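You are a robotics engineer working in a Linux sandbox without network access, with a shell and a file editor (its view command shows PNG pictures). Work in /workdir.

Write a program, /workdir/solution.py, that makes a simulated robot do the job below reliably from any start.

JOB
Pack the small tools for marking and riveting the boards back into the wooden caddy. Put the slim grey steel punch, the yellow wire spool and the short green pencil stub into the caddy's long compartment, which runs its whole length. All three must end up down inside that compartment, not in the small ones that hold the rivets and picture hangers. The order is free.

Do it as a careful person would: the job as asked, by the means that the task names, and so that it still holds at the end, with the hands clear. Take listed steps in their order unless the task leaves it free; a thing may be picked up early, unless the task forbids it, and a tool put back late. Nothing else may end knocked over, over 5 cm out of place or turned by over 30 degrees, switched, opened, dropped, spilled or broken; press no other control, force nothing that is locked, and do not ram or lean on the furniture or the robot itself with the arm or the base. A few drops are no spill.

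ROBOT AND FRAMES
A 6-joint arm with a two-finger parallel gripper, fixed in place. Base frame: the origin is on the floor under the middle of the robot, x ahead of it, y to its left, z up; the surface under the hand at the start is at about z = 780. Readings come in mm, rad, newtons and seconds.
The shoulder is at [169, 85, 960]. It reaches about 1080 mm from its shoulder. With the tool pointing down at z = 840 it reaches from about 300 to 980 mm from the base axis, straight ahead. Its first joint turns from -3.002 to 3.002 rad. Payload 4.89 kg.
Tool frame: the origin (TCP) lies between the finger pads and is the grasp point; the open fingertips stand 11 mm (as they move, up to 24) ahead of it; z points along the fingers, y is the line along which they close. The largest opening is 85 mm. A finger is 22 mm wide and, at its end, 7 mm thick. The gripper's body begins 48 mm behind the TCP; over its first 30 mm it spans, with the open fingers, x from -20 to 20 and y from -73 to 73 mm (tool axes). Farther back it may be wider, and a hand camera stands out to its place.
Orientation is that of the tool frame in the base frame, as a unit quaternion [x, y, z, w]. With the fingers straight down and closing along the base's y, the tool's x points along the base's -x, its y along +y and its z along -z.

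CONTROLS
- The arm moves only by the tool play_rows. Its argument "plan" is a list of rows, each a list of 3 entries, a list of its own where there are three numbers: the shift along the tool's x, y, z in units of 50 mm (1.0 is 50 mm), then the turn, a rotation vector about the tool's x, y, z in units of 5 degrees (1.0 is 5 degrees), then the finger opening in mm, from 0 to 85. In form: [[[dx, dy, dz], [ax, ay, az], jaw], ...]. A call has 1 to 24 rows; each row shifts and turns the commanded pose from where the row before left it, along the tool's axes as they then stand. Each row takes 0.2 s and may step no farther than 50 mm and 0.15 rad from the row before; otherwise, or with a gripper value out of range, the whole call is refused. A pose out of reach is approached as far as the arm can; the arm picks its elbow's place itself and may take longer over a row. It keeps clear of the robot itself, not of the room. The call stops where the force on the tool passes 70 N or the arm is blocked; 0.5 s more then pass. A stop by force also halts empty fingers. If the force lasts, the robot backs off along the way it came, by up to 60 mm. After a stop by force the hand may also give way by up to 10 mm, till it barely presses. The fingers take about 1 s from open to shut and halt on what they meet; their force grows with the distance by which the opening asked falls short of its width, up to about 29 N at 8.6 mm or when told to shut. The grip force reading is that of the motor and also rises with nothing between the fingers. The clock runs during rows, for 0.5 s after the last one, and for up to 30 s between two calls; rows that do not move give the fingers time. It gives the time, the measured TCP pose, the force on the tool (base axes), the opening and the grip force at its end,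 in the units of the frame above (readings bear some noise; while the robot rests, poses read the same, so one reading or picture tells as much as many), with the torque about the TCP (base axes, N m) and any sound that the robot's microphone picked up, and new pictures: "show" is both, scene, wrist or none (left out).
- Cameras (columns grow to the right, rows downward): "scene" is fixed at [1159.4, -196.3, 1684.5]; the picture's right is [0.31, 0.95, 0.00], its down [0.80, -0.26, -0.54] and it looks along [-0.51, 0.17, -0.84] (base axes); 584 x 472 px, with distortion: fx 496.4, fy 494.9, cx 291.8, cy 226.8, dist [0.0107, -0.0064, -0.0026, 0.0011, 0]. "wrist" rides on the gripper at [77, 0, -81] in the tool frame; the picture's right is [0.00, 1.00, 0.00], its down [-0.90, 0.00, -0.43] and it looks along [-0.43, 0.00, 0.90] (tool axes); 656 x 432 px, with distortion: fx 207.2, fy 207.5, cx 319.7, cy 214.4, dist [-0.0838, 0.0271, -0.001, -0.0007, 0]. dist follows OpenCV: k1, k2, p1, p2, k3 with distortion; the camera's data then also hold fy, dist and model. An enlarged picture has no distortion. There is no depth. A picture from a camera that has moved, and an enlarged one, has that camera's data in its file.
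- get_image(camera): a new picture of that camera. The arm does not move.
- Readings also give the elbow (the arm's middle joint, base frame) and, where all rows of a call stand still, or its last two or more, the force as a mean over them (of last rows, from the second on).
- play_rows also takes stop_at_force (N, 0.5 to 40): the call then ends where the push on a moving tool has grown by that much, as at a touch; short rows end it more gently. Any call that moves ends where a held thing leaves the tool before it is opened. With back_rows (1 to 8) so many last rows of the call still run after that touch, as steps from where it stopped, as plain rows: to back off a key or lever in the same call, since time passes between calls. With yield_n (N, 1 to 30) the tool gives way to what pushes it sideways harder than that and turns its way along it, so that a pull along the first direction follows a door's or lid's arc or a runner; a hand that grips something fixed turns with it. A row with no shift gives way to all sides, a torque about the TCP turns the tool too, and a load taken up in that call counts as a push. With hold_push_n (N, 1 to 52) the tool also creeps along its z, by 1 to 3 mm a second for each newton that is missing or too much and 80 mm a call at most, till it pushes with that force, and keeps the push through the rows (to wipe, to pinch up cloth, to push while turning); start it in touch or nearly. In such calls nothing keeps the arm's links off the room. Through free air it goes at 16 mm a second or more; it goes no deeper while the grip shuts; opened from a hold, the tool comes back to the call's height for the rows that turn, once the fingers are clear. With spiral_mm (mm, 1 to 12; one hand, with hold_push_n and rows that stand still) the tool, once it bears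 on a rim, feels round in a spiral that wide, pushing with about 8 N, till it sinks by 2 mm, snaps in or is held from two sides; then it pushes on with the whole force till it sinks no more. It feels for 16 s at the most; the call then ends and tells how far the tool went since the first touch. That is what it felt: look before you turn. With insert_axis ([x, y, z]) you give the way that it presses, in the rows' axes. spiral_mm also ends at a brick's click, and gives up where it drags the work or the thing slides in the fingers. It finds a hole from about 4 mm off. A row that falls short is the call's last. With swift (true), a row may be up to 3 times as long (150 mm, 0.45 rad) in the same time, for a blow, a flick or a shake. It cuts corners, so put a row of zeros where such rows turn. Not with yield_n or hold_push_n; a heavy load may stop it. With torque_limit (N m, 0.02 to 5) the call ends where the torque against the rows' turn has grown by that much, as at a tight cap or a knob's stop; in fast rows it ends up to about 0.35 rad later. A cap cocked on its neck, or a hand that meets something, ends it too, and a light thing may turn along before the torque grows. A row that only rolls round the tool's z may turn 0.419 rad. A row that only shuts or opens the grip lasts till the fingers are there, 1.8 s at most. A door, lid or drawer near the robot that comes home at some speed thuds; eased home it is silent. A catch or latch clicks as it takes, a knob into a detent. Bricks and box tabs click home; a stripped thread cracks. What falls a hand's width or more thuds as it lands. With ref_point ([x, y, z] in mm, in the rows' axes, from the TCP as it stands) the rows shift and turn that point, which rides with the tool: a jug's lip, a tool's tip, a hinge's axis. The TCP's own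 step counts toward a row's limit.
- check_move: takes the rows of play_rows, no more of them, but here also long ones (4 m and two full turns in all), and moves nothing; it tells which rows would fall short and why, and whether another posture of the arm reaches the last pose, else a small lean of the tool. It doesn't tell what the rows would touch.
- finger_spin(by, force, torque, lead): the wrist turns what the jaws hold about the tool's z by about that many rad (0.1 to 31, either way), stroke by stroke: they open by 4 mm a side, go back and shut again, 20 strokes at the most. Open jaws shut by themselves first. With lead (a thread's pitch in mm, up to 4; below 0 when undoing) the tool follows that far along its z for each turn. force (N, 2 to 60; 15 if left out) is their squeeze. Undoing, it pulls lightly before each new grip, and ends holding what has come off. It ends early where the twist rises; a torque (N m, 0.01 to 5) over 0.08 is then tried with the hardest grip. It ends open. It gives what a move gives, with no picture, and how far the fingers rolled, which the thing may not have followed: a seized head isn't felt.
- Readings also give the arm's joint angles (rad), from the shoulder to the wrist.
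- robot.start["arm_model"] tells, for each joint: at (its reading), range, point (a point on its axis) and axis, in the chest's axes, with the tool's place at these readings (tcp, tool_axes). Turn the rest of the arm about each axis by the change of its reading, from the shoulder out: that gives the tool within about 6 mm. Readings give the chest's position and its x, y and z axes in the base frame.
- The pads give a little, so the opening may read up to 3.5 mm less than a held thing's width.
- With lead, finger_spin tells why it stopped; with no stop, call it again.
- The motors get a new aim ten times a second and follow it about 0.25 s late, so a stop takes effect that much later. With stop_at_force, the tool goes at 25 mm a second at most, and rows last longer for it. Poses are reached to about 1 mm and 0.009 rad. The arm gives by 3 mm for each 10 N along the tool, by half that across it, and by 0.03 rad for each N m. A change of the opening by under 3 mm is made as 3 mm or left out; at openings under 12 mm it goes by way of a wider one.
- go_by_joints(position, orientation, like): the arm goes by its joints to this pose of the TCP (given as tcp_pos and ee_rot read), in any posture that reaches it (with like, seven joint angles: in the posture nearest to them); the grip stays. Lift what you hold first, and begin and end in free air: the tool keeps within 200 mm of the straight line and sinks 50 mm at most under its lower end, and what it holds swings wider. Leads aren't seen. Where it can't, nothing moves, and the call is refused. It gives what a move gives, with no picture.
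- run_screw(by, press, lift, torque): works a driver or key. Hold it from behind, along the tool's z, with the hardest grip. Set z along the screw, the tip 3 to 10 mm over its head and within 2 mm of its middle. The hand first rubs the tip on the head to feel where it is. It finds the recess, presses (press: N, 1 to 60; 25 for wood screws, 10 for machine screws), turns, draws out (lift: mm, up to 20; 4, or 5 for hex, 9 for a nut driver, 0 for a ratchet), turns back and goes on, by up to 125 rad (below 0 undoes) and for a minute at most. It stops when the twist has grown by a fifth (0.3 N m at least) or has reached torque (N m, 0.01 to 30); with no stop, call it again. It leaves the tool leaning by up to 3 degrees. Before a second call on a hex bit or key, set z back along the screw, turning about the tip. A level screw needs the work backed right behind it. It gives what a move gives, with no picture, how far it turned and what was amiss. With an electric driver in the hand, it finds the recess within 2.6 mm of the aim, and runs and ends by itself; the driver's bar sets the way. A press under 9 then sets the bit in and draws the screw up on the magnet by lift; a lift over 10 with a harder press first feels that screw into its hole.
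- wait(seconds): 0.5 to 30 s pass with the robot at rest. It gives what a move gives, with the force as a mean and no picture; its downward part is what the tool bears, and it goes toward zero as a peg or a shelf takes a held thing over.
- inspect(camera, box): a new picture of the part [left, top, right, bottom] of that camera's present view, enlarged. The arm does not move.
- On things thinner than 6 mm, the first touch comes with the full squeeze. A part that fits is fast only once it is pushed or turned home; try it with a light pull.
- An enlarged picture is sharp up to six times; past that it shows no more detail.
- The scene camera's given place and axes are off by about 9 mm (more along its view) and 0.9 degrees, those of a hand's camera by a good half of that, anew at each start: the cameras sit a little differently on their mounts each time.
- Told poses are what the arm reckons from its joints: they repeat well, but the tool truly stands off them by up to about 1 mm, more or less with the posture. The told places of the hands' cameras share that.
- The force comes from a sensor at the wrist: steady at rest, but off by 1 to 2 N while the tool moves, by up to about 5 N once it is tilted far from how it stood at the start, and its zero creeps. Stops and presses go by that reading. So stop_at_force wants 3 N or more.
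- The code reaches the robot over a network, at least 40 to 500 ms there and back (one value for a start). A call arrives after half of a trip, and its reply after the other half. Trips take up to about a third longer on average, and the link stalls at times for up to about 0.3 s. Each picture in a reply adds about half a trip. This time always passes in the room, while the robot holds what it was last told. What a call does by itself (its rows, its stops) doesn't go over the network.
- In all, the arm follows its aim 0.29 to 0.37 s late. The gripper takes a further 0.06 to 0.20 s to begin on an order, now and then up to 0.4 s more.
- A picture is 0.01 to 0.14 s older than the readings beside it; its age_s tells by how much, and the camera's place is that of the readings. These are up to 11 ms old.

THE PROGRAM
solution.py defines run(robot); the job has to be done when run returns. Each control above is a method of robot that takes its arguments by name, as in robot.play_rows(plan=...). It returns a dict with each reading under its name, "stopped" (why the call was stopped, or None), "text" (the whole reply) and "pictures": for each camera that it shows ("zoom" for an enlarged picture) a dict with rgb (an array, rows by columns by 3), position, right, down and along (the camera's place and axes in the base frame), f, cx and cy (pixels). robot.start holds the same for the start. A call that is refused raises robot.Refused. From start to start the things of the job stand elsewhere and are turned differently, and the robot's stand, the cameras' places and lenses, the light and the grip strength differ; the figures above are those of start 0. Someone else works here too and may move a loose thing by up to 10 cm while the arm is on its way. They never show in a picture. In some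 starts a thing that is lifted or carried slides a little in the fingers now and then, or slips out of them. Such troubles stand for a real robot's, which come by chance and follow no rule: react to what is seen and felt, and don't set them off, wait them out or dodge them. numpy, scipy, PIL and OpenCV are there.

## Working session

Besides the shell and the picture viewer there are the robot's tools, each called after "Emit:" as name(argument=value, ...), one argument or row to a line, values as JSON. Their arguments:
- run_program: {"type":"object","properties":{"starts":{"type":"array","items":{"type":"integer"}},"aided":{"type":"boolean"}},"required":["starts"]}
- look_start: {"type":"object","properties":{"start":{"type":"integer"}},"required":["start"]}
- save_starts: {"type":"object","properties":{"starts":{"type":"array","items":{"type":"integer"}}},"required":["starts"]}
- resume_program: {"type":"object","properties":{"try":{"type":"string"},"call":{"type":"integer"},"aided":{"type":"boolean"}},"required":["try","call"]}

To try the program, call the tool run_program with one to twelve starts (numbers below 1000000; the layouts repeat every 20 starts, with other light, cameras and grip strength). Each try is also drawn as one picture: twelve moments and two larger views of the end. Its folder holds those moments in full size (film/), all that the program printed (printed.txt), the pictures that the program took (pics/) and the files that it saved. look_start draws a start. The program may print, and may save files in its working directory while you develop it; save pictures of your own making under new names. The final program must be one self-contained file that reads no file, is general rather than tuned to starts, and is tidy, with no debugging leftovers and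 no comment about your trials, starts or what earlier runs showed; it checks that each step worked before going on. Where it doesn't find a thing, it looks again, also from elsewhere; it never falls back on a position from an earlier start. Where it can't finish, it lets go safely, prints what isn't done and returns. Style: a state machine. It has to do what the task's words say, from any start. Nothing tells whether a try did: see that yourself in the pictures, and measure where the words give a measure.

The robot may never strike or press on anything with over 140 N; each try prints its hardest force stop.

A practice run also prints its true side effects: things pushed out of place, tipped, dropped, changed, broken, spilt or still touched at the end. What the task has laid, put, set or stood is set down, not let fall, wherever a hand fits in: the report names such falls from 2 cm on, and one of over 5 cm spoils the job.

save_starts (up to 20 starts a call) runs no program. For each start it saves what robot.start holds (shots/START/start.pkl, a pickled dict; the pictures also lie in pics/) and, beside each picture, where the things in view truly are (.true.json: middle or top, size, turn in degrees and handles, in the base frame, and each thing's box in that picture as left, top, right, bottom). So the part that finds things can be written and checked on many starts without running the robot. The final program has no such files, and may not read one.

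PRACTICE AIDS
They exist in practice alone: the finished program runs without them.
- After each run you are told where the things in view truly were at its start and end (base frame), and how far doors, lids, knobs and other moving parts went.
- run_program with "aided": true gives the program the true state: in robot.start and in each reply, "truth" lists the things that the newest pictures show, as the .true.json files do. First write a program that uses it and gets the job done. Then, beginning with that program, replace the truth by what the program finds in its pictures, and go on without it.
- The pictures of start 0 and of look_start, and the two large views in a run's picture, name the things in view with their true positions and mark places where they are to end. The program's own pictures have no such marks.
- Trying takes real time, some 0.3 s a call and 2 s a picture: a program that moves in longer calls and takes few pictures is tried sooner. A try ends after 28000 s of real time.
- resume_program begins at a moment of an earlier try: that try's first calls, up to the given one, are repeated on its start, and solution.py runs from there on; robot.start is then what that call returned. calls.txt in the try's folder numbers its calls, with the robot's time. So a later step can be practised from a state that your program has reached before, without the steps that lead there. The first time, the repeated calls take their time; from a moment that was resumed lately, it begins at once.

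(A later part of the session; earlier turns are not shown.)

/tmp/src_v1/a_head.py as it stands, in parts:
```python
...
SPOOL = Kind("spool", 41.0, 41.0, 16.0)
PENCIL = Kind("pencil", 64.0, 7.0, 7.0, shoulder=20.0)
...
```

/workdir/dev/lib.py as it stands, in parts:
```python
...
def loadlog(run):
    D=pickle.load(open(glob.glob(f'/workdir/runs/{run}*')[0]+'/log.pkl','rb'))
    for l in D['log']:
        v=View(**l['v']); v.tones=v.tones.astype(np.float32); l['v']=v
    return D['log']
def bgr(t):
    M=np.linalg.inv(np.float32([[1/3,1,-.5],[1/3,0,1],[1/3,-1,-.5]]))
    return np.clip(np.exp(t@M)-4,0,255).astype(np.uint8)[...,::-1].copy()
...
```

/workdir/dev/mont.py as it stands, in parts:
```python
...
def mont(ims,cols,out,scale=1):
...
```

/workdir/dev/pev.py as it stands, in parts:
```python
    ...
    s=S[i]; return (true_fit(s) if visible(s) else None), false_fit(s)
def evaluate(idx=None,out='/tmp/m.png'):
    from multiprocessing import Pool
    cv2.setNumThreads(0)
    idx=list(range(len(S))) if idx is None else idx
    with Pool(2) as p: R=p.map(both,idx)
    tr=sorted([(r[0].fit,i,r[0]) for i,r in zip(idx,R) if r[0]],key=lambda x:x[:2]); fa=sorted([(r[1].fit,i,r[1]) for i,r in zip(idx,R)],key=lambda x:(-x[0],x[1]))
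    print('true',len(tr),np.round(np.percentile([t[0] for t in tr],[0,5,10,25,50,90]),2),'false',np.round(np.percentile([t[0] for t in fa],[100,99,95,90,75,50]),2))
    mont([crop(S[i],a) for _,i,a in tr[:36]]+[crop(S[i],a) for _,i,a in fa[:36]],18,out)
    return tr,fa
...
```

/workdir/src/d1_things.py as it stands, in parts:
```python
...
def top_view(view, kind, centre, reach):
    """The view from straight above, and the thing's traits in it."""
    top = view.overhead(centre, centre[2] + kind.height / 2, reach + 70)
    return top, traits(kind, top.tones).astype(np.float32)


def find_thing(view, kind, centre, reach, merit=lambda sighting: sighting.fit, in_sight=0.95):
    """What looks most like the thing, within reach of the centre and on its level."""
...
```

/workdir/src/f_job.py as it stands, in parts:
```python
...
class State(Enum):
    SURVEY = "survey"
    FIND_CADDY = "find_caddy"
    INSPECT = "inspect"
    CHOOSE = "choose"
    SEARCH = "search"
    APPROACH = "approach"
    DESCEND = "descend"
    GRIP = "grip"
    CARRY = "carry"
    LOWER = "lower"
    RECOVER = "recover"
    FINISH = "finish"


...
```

Emit:
run_program(
  starts=[0,1,3,4],
  aided=true,
)

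```text
start 0: the program ran to its end; ended at 440 s after 209 calls; force stops 0; side effects: none; picture: runs/016_start0/film.png
truly, at the start (base frame, mm): nail punch middle [676.0, 354.0, 785.0], turned -117.0 degrees; caddy tool compartment top [849.0, -216.0, 787.0], turned -66.0 degrees; wire spool middle [553.0, 23.0, 788.0], turned -115.0 degrees; pencil stub middle [581.0, -100.0, 783.0], turned -90.0 degrees; blank board middle [652.0, -539.0, 873.0], turned -94.0 degrees; blank board middle [671.0, -541.0, 885.0], turned -93.0 degrees; punched board middle [689.0, -540.0, 897.0], turned -97.0 degrees; punched board middle [690.0, -537.0, 894.0], turned -96.0 degrees; blank board middle [671.0, -542.0, 882.0], turned -93.0 degrees; punched board middle [684.0, -541.0, 888.0], turned -93.0 degrees; blank board middle [673.0, -543.0, 879.0], turned -92.0 degrees; punched board middle [695.0, -539.0, 891.0], turned -95.0 degrees; blank board middle [678.0, -548.0, 852.0], turned -91.0 degrees; blank board middle [681.0, -547.0, 846.0], turned -92.0 degrees; blank board middle [683.0, -547.0, 844.0], turned -91.0 degrees; blank board middle [689.0, -546.0, 841.0], turned -91.0 degrees
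truly, at the end (base frame, mm): nail punch middle [823.0, -237.0, 792.0], turned -116.0 degrees; caddy tool compartment top [849.0, -216.0, 787.0], turned -66.0 degrees; wire spool middle [884.0, -202.0, 795.0], turned -38.0 degrees; pencil stub middle [808.0, -231.0, 791.0], turned 166.0 degrees; wooden caddy middle [830.0, -173.0, 812.0], turned -66.0 degrees; picture hanger ring middle [854.0, -122.0, 801.0], turned to 29.1 degrees (shut 0.0, open 100.0); picture hanger middle [850.0, -136.0, 794.0], turned 162.0 degrees; picture hanger middle [854.0, -130.0, 796.0], turned -106.0 degrees; picture hanger middle [854.0, -122.0, 796.0], turned 167.0 degrees; picture hanger ring middle [856.0, -107.0, 800.0], turned to 26.9 degrees (shut 0.0, open 100.0); picture hanger ring middle [839.0, -125.0, 794.0], turned to 6.1 degrees (shut 0.0, open 100.0); picture hanger ring middle [848.0, -132.0, 793.0], turned to -7.5 degrees (shut 0.0, open 100.0); picture hanger ring middle [853.0, -110.0, 797.0], turned to 19.1 degrees (shut 0.0, open 100.0); split rivet middle [772.0, -148.0, 794.0], turned 147.0 degrees; picture hanger middle [835.0, -122.0, 792.0], turned -125.0 degrees; picture hanger middle [856.0, -122.0, 793.0], turned 156.0 degrees
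truly, parts that move: picture hanger ring turns from 0 (shut) to 100 (open) degrees: 29.5 at the start, 29.1 to 29.6 on the way, 29.1 at the end; picture hanger ring turns from 0 (shut) to 100 (open) degrees: 26.7 at the start, 26.5 to 26.9 on the way, 26.9 at the end; picture hanger ring turns from 0 (shut) to 100 (open) degrees: 5.9 at the start, 5.9 to 5.9 on the way, 5.9 at the end; picture hanger ring turns from 0 (shut) to 100 (open) degrees: 26.6 at the start, 26.6 to 26.6 on the way, 26.6 at the end; picture hanger ring turns from 0 (shut) to 100 (open) degrees: -7.6 at the start, -7.6 to -7.5 on the way, -7.5 at the end; picture hanger ring turns from 0 (shut) to 100 (open) degrees: -2.9 at the start, -2.9 to 29.5 on the way, -2.9 at the end; picture hanger ring turns from 0 (shut) to 100 (open) degrees: -2.9 at the start, -2.9 to -2.9 on the way, -2.9 at the end; picture hanger ring turns from 0 (shut) to 100 (open) degrees: 18.8 at the start, 18.8 to 18.8 on the way, 18.8 at the end
carry was interrupted: stopped in row 5: the held thing left the tool; the commanded pose is now the measured one
Done: the punch, the spool and the pencil are in the long compartment.
surv[0.82 0.99 0.97] insp[0.62:0]
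punch appr[0.86@677,355] low(0.80,0.57,-0.28) desc[0.85@676,355] grip[9.2/22] DROP[([472,299,785],-162,6)] reco insp[0.59:0]
punch sear[0.72@471,298] appr[0.71@483,303] low(0.69,5.35,-0.01) desc[0.75@481,302] grip[9.2/27] hover(0.55,3.10,0.99) carr[z902] down(0.26,3.50,0.45) lowe insp[0.57:1]
spool appr[0.99@553,23] low(0.99,0.45,0.06) desc[0.99@554,23] grip[40.5/59] DROP[([429,100,788],-103,0)] reco insp[0.58:1]
spool sear[0.93@429,99] appr[0.96@429,100] low(0.97,0.45,0.26) desc[0.98@429,100] grip[40.5/59] carr[z883] reco insp[0.57:1]
spool sear[0.93@429,99] appr[0.96@429,98] low(0.97,0.31,0.16) desc[0.98@429,98] grip[40.1/59] hover(0.57,1.79,9.31) carr[z883] down(0.57,1.37,15.36) lowe insp[0.55:2]
pencil appr[0.98@582,-100] low(0.94,0.82,-0.10) desc[0.98@583,-100] grip[7.1/25] DROP[([478,-106,783],159,90)] reco insp[0.54:2]
pencil sear[0.97@478,-106] appr[0.96@478,-106] low(0.96,0.77,-0.20) desc[0.96@477,-106] grip[7.1/25] hover(0.60,1.36,9.36) carr[z883] down(0.47,2.87,9.01) lowe insp[0.54:3]
pencil fini t=440

start 1: the program ran to its end; ended at 419 s after 212 calls; force stops 0; side effects: none; picture: runs/016_start1/film.png
truly, at the start (base frame, mm): nail punch middle [549.0, 330.0, 785.0], turned 38.0 degrees; caddy tool compartment top [849.0, -266.0, 787.0], turned -66.0 degrees; wire spool middle [652.0, -47.0, 788.0], turned 178.0 degrees; pencil stub middle [581.0, -150.0, 783.0], turned -90.0 degrees; hammer middle [613.0, 105.0, 792.0], turned -171.0 degrees; screwdriver middle [819.0, -60.0, 789.0], turned -31.0 degrees
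truly, at the end (base frame, mm): nail punch middle [824.0, -276.0, 792.0], turned 64.0 degrees; caddy tool compartment top [849.0, -266.0, 787.0], turned -66.0 degrees; wire spool middle [890.0, -260.0, 795.0], turned 118.0 degrees; pencil stub middle [812.0, -277.0, 791.0], turned 157.0 degrees; wooden caddy middle [830.0, -223.0, 812.0], turned -66.0 degrees; picture hanger ring middle [854.0, -172.0, 801.0], turned to 29.3 degrees (shut 0.0, open 100.0); picture hanger middle [850.0, -186.0, 794.0], turned 161.0 degrees; picture hanger middle [854.0, -180.0, 796.0], turned -106.0 degrees; picture hanger middle [854.0, -172.0, 796.0], turned 166.0 degrees; picture hanger ring middle [856.0, -157.0, 800.0], turned to 26.8 degrees (shut 0.0, open 100.0); picture hanger ring middle [839.0, -174.0, 794.0], turned to 6.1 degrees (shut 0.0, open 100.0); picture hanger ring middle [848.0, -181.0, 794.0], turned to -7.5 degrees (shut 0.0, open 100.0); picture hanger ring middle [853.0, -159.0, 797.0], turned to 19.0 degrees (shut 0.0, open 100.0); split rivet middle [772.0, -198.0, 794.0], turned 147.0 degrees; picture hanger middle [835.0, -172.0, 792.0], turned -125.0 degrees; picture hanger middle [856.0, -172.0, 793.0], turned 156.0 degrees
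truly, parts that move: picture hanger ring turns from 0 (shut) to 100 (open) degrees: 29.5 at the start, 29.3 to 29.6 on the way, 29.3 at the end; picture hanger ring turns from 0 (shut) to 100 (open) degrees: 26.7 at the start, 26.7 to 26.7 on the way, 26.7 at the end; picture hanger ring turns from 0 (shut) to 100 (open) degrees: 26.6 at the start, 26.6 to 26.6 on the way, 26.6 at the end; picture hanger ring turns from 0 (shut) to 100 (open) degrees: 5.9 at the start, 5.9 to 6 on the way, 6 at the end; picture hanger ring turns from 0 (shut) to 100 (open) degrees: -7.6 at the start, -7.6 to -7.5 on the way, -7.5 at the end; picture hanger ring turns from 0 (shut) to 100 (open) degrees: -2.9 at the start, -2.9 to -2.9 on the way, -2.9 at the end; picture hanger ring turns from 0 (shut) to 100 (open) degrees: -2.9 at the start, -2.9 to 26.7 on the way, 26.7 at the end; phone wake key slides from 0 (shut) to 1 (open) mm: -0 at the start, -0 to -0 on the way, -0 at the end
Done: the punch, the spool and the pencil are in the long compartment.
surv[0.84 0.99 0.98] insp[0.58:0]
punch appr[0.93@548,330] low(0.92,1.50,-0.11) desc[0.93@547,330] grip[9.2/27] DROP[([796,269,793],35,97)] reco insp[0.57:0]
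punch sear[0.90@796,270] appr[0.92@793,268,z791] low(0.90,0.87,-1.85) desc[0.91@792,268,z791] grip[9.2/18] hover(0.57,3.57,3.98) carr[z940] down(0.23,4.53,4.00) lowe insp[0.55:1]
spool appr[0.98@651,-46] desc[0.97@631,1] appr[0.99@626,11] low(0.97,0.14,-0.04) desc[0.99@627,11] grip[40.5/59] DROP[([780,85,804],-161,2)] reco insp[0.57:1]
spool sear[0.92@780,87] appr[0.81@778,84,z795] desc[0.81@778,84,z795] appr[0.81@778,84,z797] low(0.44,0.43,-1.00) desc[0.55@778,84,z797] grip[40.7/59] hover(0.63,1.71,4.68) carr[z940] down(0.58,4.66,6.88) lowe insp[0.55:2]
pencil appr[0.98@581,-149] low(0.93,0.55,0.00) desc[0.98@582,-149] grip[7.1/25] DROP[([761,4,803],148,88)] reco insp[0.53:2]
pencil sear[0.88@761,5] appr[0.88@761,5] sear[0.88@766,14] appr[0.88@766,14] sear[0.88@760,5] appr[0.88@760,5] sear[0.82@765,-9] appr[0.82@765,-9] sear[0.83@764,-8] appr[0.86@761,6,z798] low(0.88,0.96,1.10) desc[0.89@761,4,z798] grip[7.1/25] hover(0.62,0.97,9.08) carr[z940] down(0.52,0.61,8.17) lowe insp[0.52:3]
pencil fini t=419

start 3: the program ran to its end; ended at 376 s after 183 calls; force stops 0; side effects: none; picture: runs/016_start3/film.png
truly, at the start (base frame, mm): nail punch middle [728.0, 485.0, 785.0], turned 62.0 degrees; caddy tool compartment top [899.0, -216.0, 787.0], turned -66.0 degrees; wire spool middle [605.0, 10.0, 788.0], turned -159.0 degrees; pencil stub middle [631.0, -100.0, 783.0], turned -90.0 degrees
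truly, at the end (base frame, mm): nail punch middle [889.0, -236.0, 792.0], turned 6.0 degrees; caddy tool compartment top [899.0, -216.0, 787.0], turned -66.0 degrees; wire spool middle [932.0, -201.0, 795.0], turned 15.0 degrees; pencil stub middle [872.0, -249.0, 791.0], turned 94.0 degrees; wooden caddy middle [880.0, -173.0, 812.0], turned -66.0 degrees; picture hanger ring middle [904.0, -122.0, 801.0], turned to 29.4 degrees (shut 0.0, open 100.0); picture hanger middle [900.0, -136.0, 794.0], turned 161.0 degrees; picture hanger middle [904.0, -130.0, 796.0], turned -106.0 degrees; picture hanger middle [904.0, -122.0, 796.0], turned 166.0 degrees; picture hanger ring middle [906.0, -107.0, 800.0], turned to 26.8 degrees (shut 0.0, open 100.0); picture hanger ring middle [889.0, -124.0, 794.0], turned to 6.1 degrees (shut 0.0, open 100.0); picture hanger ring middle [898.0, -131.0, 794.0], turned to -7.5 degrees (shut 0.0, open 100.0); picture hanger ring middle [903.0, -109.0, 797.0], turned to 19.0 degrees (shut 0.0, open 100.0); split rivet middle [822.0, -148.0, 794.0], turned 147.0 degrees; picture hanger middle [885.0, -122.0, 792.0], turned -125.0 degrees; picture hanger middle [906.0, -122.0, 793.0], turned 156.0 degrees
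truly, parts that move: picture hanger ring turns from 0 (shut) to 100 (open) degrees: -2.9 at the start, -2.9 to 29.6 on the way, 29.4 at the end; picture hanger ring turns from 0 (shut) to 100 (open) degrees: -2.9 at the start, -2.9 to -2.9 on the way, -2.9 at the end; picture hanger ring turns from 0 (shut) to 100 (open) degrees: 29.5 at the start, 29.4 to 29.6 on the way, 29.4 at the end; phone wake key slides from 0 (shut) to 1 (open) mm: -0 at the start, -0 to -0 on the way, -0 at the end; picture hanger ring turns from 0 (shut) to 100 (open) degrees: 5.9 at the start, 5.9 to 5.9 on the way, 5.9 at the end; picture hanger ring turns from 0 (shut) to 100 (open) degrees: 26.7 at the start, 26.7 to 26.7 on the way, 26.7 at the end; picture hanger ring turns from 0 (shut) to 100 (open) degrees: -7.6 at the start, -7.6 to -7.5 on the way, -7.5 at the end; picture hanger ring turns from 0 (shut) to 100 (open) degrees: 18.8 at the start, 18.8 to 18.8 on the way, 18.8 at the end
Done: the punch, the spool and the pencil are in the long compartment.
surv[0.84 0.97 0.98] insp[0.57:0]
punch appr[0.86@728,486] low(0.87,0.41,-0.11) desc[0.87@728,486] grip[9.2/27] DROP[([796,64,803],24,7)] reco insp[0.56:0]
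punch sear[0.76@802,64] appr[0.79@792,63,z801] low(0.76,1.69,-1.66) desc[0.74@794,65,z801] grip[9.2/18] hover(0.33,1.85,4.81) carr[z940] down(0.24,2.97,4.28) lowe insp[0.53:1]
spool appr[0.98@605,11] low(0.98,0.22,0.26) desc[1.00@605,11] grip[40.5/59] DROP[([749,-227,788],-87,0)] reco insp[0.55:1]
spool sear[0.96@748,-227] appr[0.98@748,-226] low(0.97,0.05,0.26) desc[0.99@749,-227] grip[40.8/59] hover(0.61,0.68,10.89) carr[z883] down(0.52,3.61,9.50) lowe insp[0.52:2]
pencil appr[0.98@632,-100] low(0.95,0.67,0.00) desc[0.98@633,-99] grip[7.1/25] DROP[([739,118,784],30,90)] reco insp[0.53:2]
pencil sear[0.97@739,118] appr[0.97@740,117] low(0.88,0.90,0.16) desc[0.97@741,116] grip[6.5/16] hover(0.32,2.09,9.00) carr[z940] down(0.27,2.66,8.69) lowe insp[0.50:3]
pencil fini t=376

start 4: the program ran to its end; ended at 575 s after 273 calls; force stops 0; side effects: spool was dropped, not set down; wire spool was let fall 7 cm into its place; picture: runs/016_start4/film.png
truly, at the start (base frame, mm): nail punch middle [561.0, 335.0, 785.0], turned -90.0 degrees; caddy tool compartment top [849.0, -266.0, 787.0], turned -66.0 degrees; wire spool middle [599.0, -4.0, 788.0], turned -112.0 degrees; pencil stub middle [581.0, -150.0, 783.0], turned -90.0 degrees; hammer middle [613.0, 105.0, 792.0], turned -171.0 degrees; picture hanger middle [663.0, 207.0, 781.0], turned -150.0 degrees; screwdriver middle [819.0, -60.0, 789.0], turned -31.0 degrees; work board middle [842.0, 185.0, 789.0], turned -89.0 degrees; picture hanger middle [850.0, -147.0, 793.0], turned 147.0 degrees; picture hanger ring middle [856.0, -157.0, 800.0], turned to 26.7 degrees (shut 0.0, open 100.0)
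truly, at the end (base frame, mm): nail punch middle [821.0, -280.0, 792.0], turned 66.0 degrees; caddy tool compartment top [849.0, -266.0, 787.0], turned -66.0 degrees; wire spool middle [791.0, -86.0, 801.0], turned 0.0 degrees; pencil stub middle [882.0, -253.0, 790.0], turned 163.0 degrees; wooden caddy middle [830.0, -223.0, 812.0], turned -66.0 degrees; picture hanger ring middle [854.0, -172.0, 801.0], turned to 29.0 degrees (shut 0.0, open 100.0); picture hanger middle [850.0, -186.0, 794.0], turned 162.0 degrees; picture hanger middle [854.0, -180.0, 796.0], turned -106.0 degrees; picture hanger middle [854.0, -172.0, 796.0], turned 167.0 degrees; picture hanger ring middle [856.0, -157.0, 800.0], turned to 27.1 degrees (shut 0.0, open 100.0); picture hanger ring middle [839.0, -174.0, 794.0], turned to 6.0 degrees (shut 0.0, open 100.0); picture hanger ring middle [848.0, -182.0, 793.0], turned to -7.5 degrees (shut 0.0, open 100.0); picture hanger ring middle [853.0, -160.0, 797.0], turned to 19.1 degrees (shut 0.0, open 100.0); split rivet middle [772.0, -198.0, 794.0], turned 147.0 degrees; picture hanger middle [835.0, -172.0, 792.0], turned -125.0 degrees; picture hanger middle [856.0, -172.0, 793.0], turned 156.0 degrees
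truly, parts that move: picture hanger ring turns from 0 (shut) to 100 (open) degrees: 26.7 at the start, -2.9 to 26.7 on the way, -2.9 at the end; picture hanger ring turns from 0 (shut) to 100 (open) degrees: -2.9 at the start, -2.9 to -2.9 on the way, -2.9 at the end; picture hanger ring turns from 0 (shut) to 100 (open) degrees: 26.7 at the start, 26.7 to 27.1 on the way, 27.1 at the end; picture hanger ring turns from 0 (shut) to 100 (open) degrees: 29.5 at the start, 29 to 29.5 on the way, 29 at the end; picture hanger ring turns from 0 (shut) to 100 (open) degrees: 5.9 at the start, 5.9 to 5.9 on the way, 5.9 at the end; picture hanger ring turns from 0 (shut) to 100 (open) degrees: 26.6 at the start, 26.6 to 26.6 on the way, 26.6 at the end; picture hanger ring turns from 0 (shut) to 100 (open) degrees: -7.6 at the start, -7.6 to -7.5 on the way, -7.5 at the end; picture hanger ring turns from 0 (shut) to 100 (open) degrees: 18.8 at the start, 18.8 to 18.8 on the way, 18.8 at the end
The spool was not found.
Not done: spool not seen in the long compartment.
surv[0.89 0.97 0.98] insp[0.59:0]
punch appr[0.92@561,336] low(0.78,0.67,-0.01) desc[0.88@561,335] grip[9.2/27] DROP[([418,342,785],-105,6)] reco insp[0.57:0]
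punch sear[0.83@418,343] appr[0.86@418,342] low(0.71,7.62,0.19) desc[0.83@418,341] grip[9.2/27] hover(0.65,0.80,0.51) carr[z940] down(0.50,1.25,0.14) lowe insp[0.56:1]
spool appr[0.98@599,-4] low(0.96,0.26,0.46) desc[0.98@600,-4] grip[40.8/59] DROP[([791,-86,801],0,90)] reco insp[0.55:1]
spool sear[0.73@797,-76] appr[0.73@797,-76] sear[0.83@792,-76] appr[0.83@792,-76] sear[0.83@791,-76] appr[0.83@791,-76] sear[0.81@791,-76] appr[0.81@791,-76] sear[0.82@791,-76] appr[0.82@791,-76] sear[0.81@791,-76] appr[0.81@791,-76] sear[0.82@791,-76] appr[0.82@791,-76] sear[0.82@791,-76] insp[0.57:1]
pencil appr[0.98@582,-150] low(0.96,0.95,0.00) desc[0.98@583,-150] grip[6.4/25] DROP[([438,-196,784],113,90)] reco insp[0.57:1]
pencil sear[0.94@438,-195] appr[0.94@438,-196] low(0.92,0.69,0.20) desc[0.94@438,-196] grip[7.2/25] hover(0.48,2.43,-0.00) carr[z883] down(0.45,2.57,0.20) lowe insp[0.56:2]
pencil fini t=574
```

```bash
cd /workdir && python3 - <<'E'
import sys; sys.path.insert(0,'dev')
from lib import *
B=loadlog('016_start1');D=loadlog('016_start4')
for L in (B,D): print(' '.join(f"{i}:{(l['state'] or ['?'])[0][:2]}" for i,l in enumerate(L) if i>26))
def crop(l,i,p,z,kind):
    top,im=top_view(l['v'],kind,np.array([*p,z],float),0)
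    a=cv2.resize(bgr(top.tones),None,fx=1.5,fy=1.5); b=cv2.resize(np.clip(np.dstack([im[...,0],im[...,0],im[...,0]+im[...,1]])*255,0,255).astype(np.uint8),None,fx=1.5,fy=1.5)
    s=find_thing(l['v'],kind,np.array([*p,z],float),40)
    cv2.putText(a,f"{i} {l['state'][0][:4]} {s.fit:.2f}",(3,15),0,0.5,(0,0,255),1); return np.vstack([a,b])
pb=[i for i,l in enumerate(B) if l['state'][0] in('approach','search') and np.linalg.norm(np.array(l['reading']['tcp_pos'][:2])-(761,4))<100 and i>42]
pd=[i for i,l in enumerate(D) if l['state'][0] in('approach','search') and np.linalg.norm(np.array(l['reading']['tcp_pos'][:2])-(791,-86))<100]
print(pb,pd)
mont([crop(B[i],i,(761,4),780,PENCIL) for i in pb[:6]]+[crop(D[i],i,(791,-86),790,SPOOL) for i in pd[:6]],6,'/tmp/m.png')
E
```

```text
27:ap 28:ap 29:de 30:de 31:in 32:se 33:ap 34:ap 35:de 36:ap 37:ap 38:de 39:de 40:ca 41:lo 42:in 43:ap 44:ap 45:de 46:de 47:in 48:se 49:ap 50:se 51:ap 52:se 53:ap 54:se 55:se 56:ap 57:se 58:se 59:ap 60:ap 61:de 62:de 63:ca 64:lo 65:in
27:de 28:in 29:se 30:se 31:se 32:se 33:se 34:se 35:se 36:se 37:ap 38:se 39:se 40:se 41:se 42:se 43:se 44:se 45:ap 46:se 47:se 48:se 49:se 50:se 51:se 52:se 53:ap 54:se 55:se 56:se 57:se 58:se 59:ap 60:se 61:se 62:se 63:se 64:se 65:ap 66:se 67:se 68:se 69:se 70:se 71:ap 72:se 73:se 74:se 75:se 76:se 77:ap 78:se 79:se 80:se 81:se 82:se 83:se 84:se 85:se 86:se 87:se 88:se 89:in 90:ap 91:ap 92:de 93:de 94:in 95:se 96:ap 97:ap 98:de 99:de 100:ca 101:lo 102:in
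[48, 49, 50, 51, 52, 53, 56, 59, 60] [29, 34, 37, 38, 39, 43, 45, 46, 47, 51, 53, 57, 59, 63, 65, 69, 71, 75, 77, 87]
```

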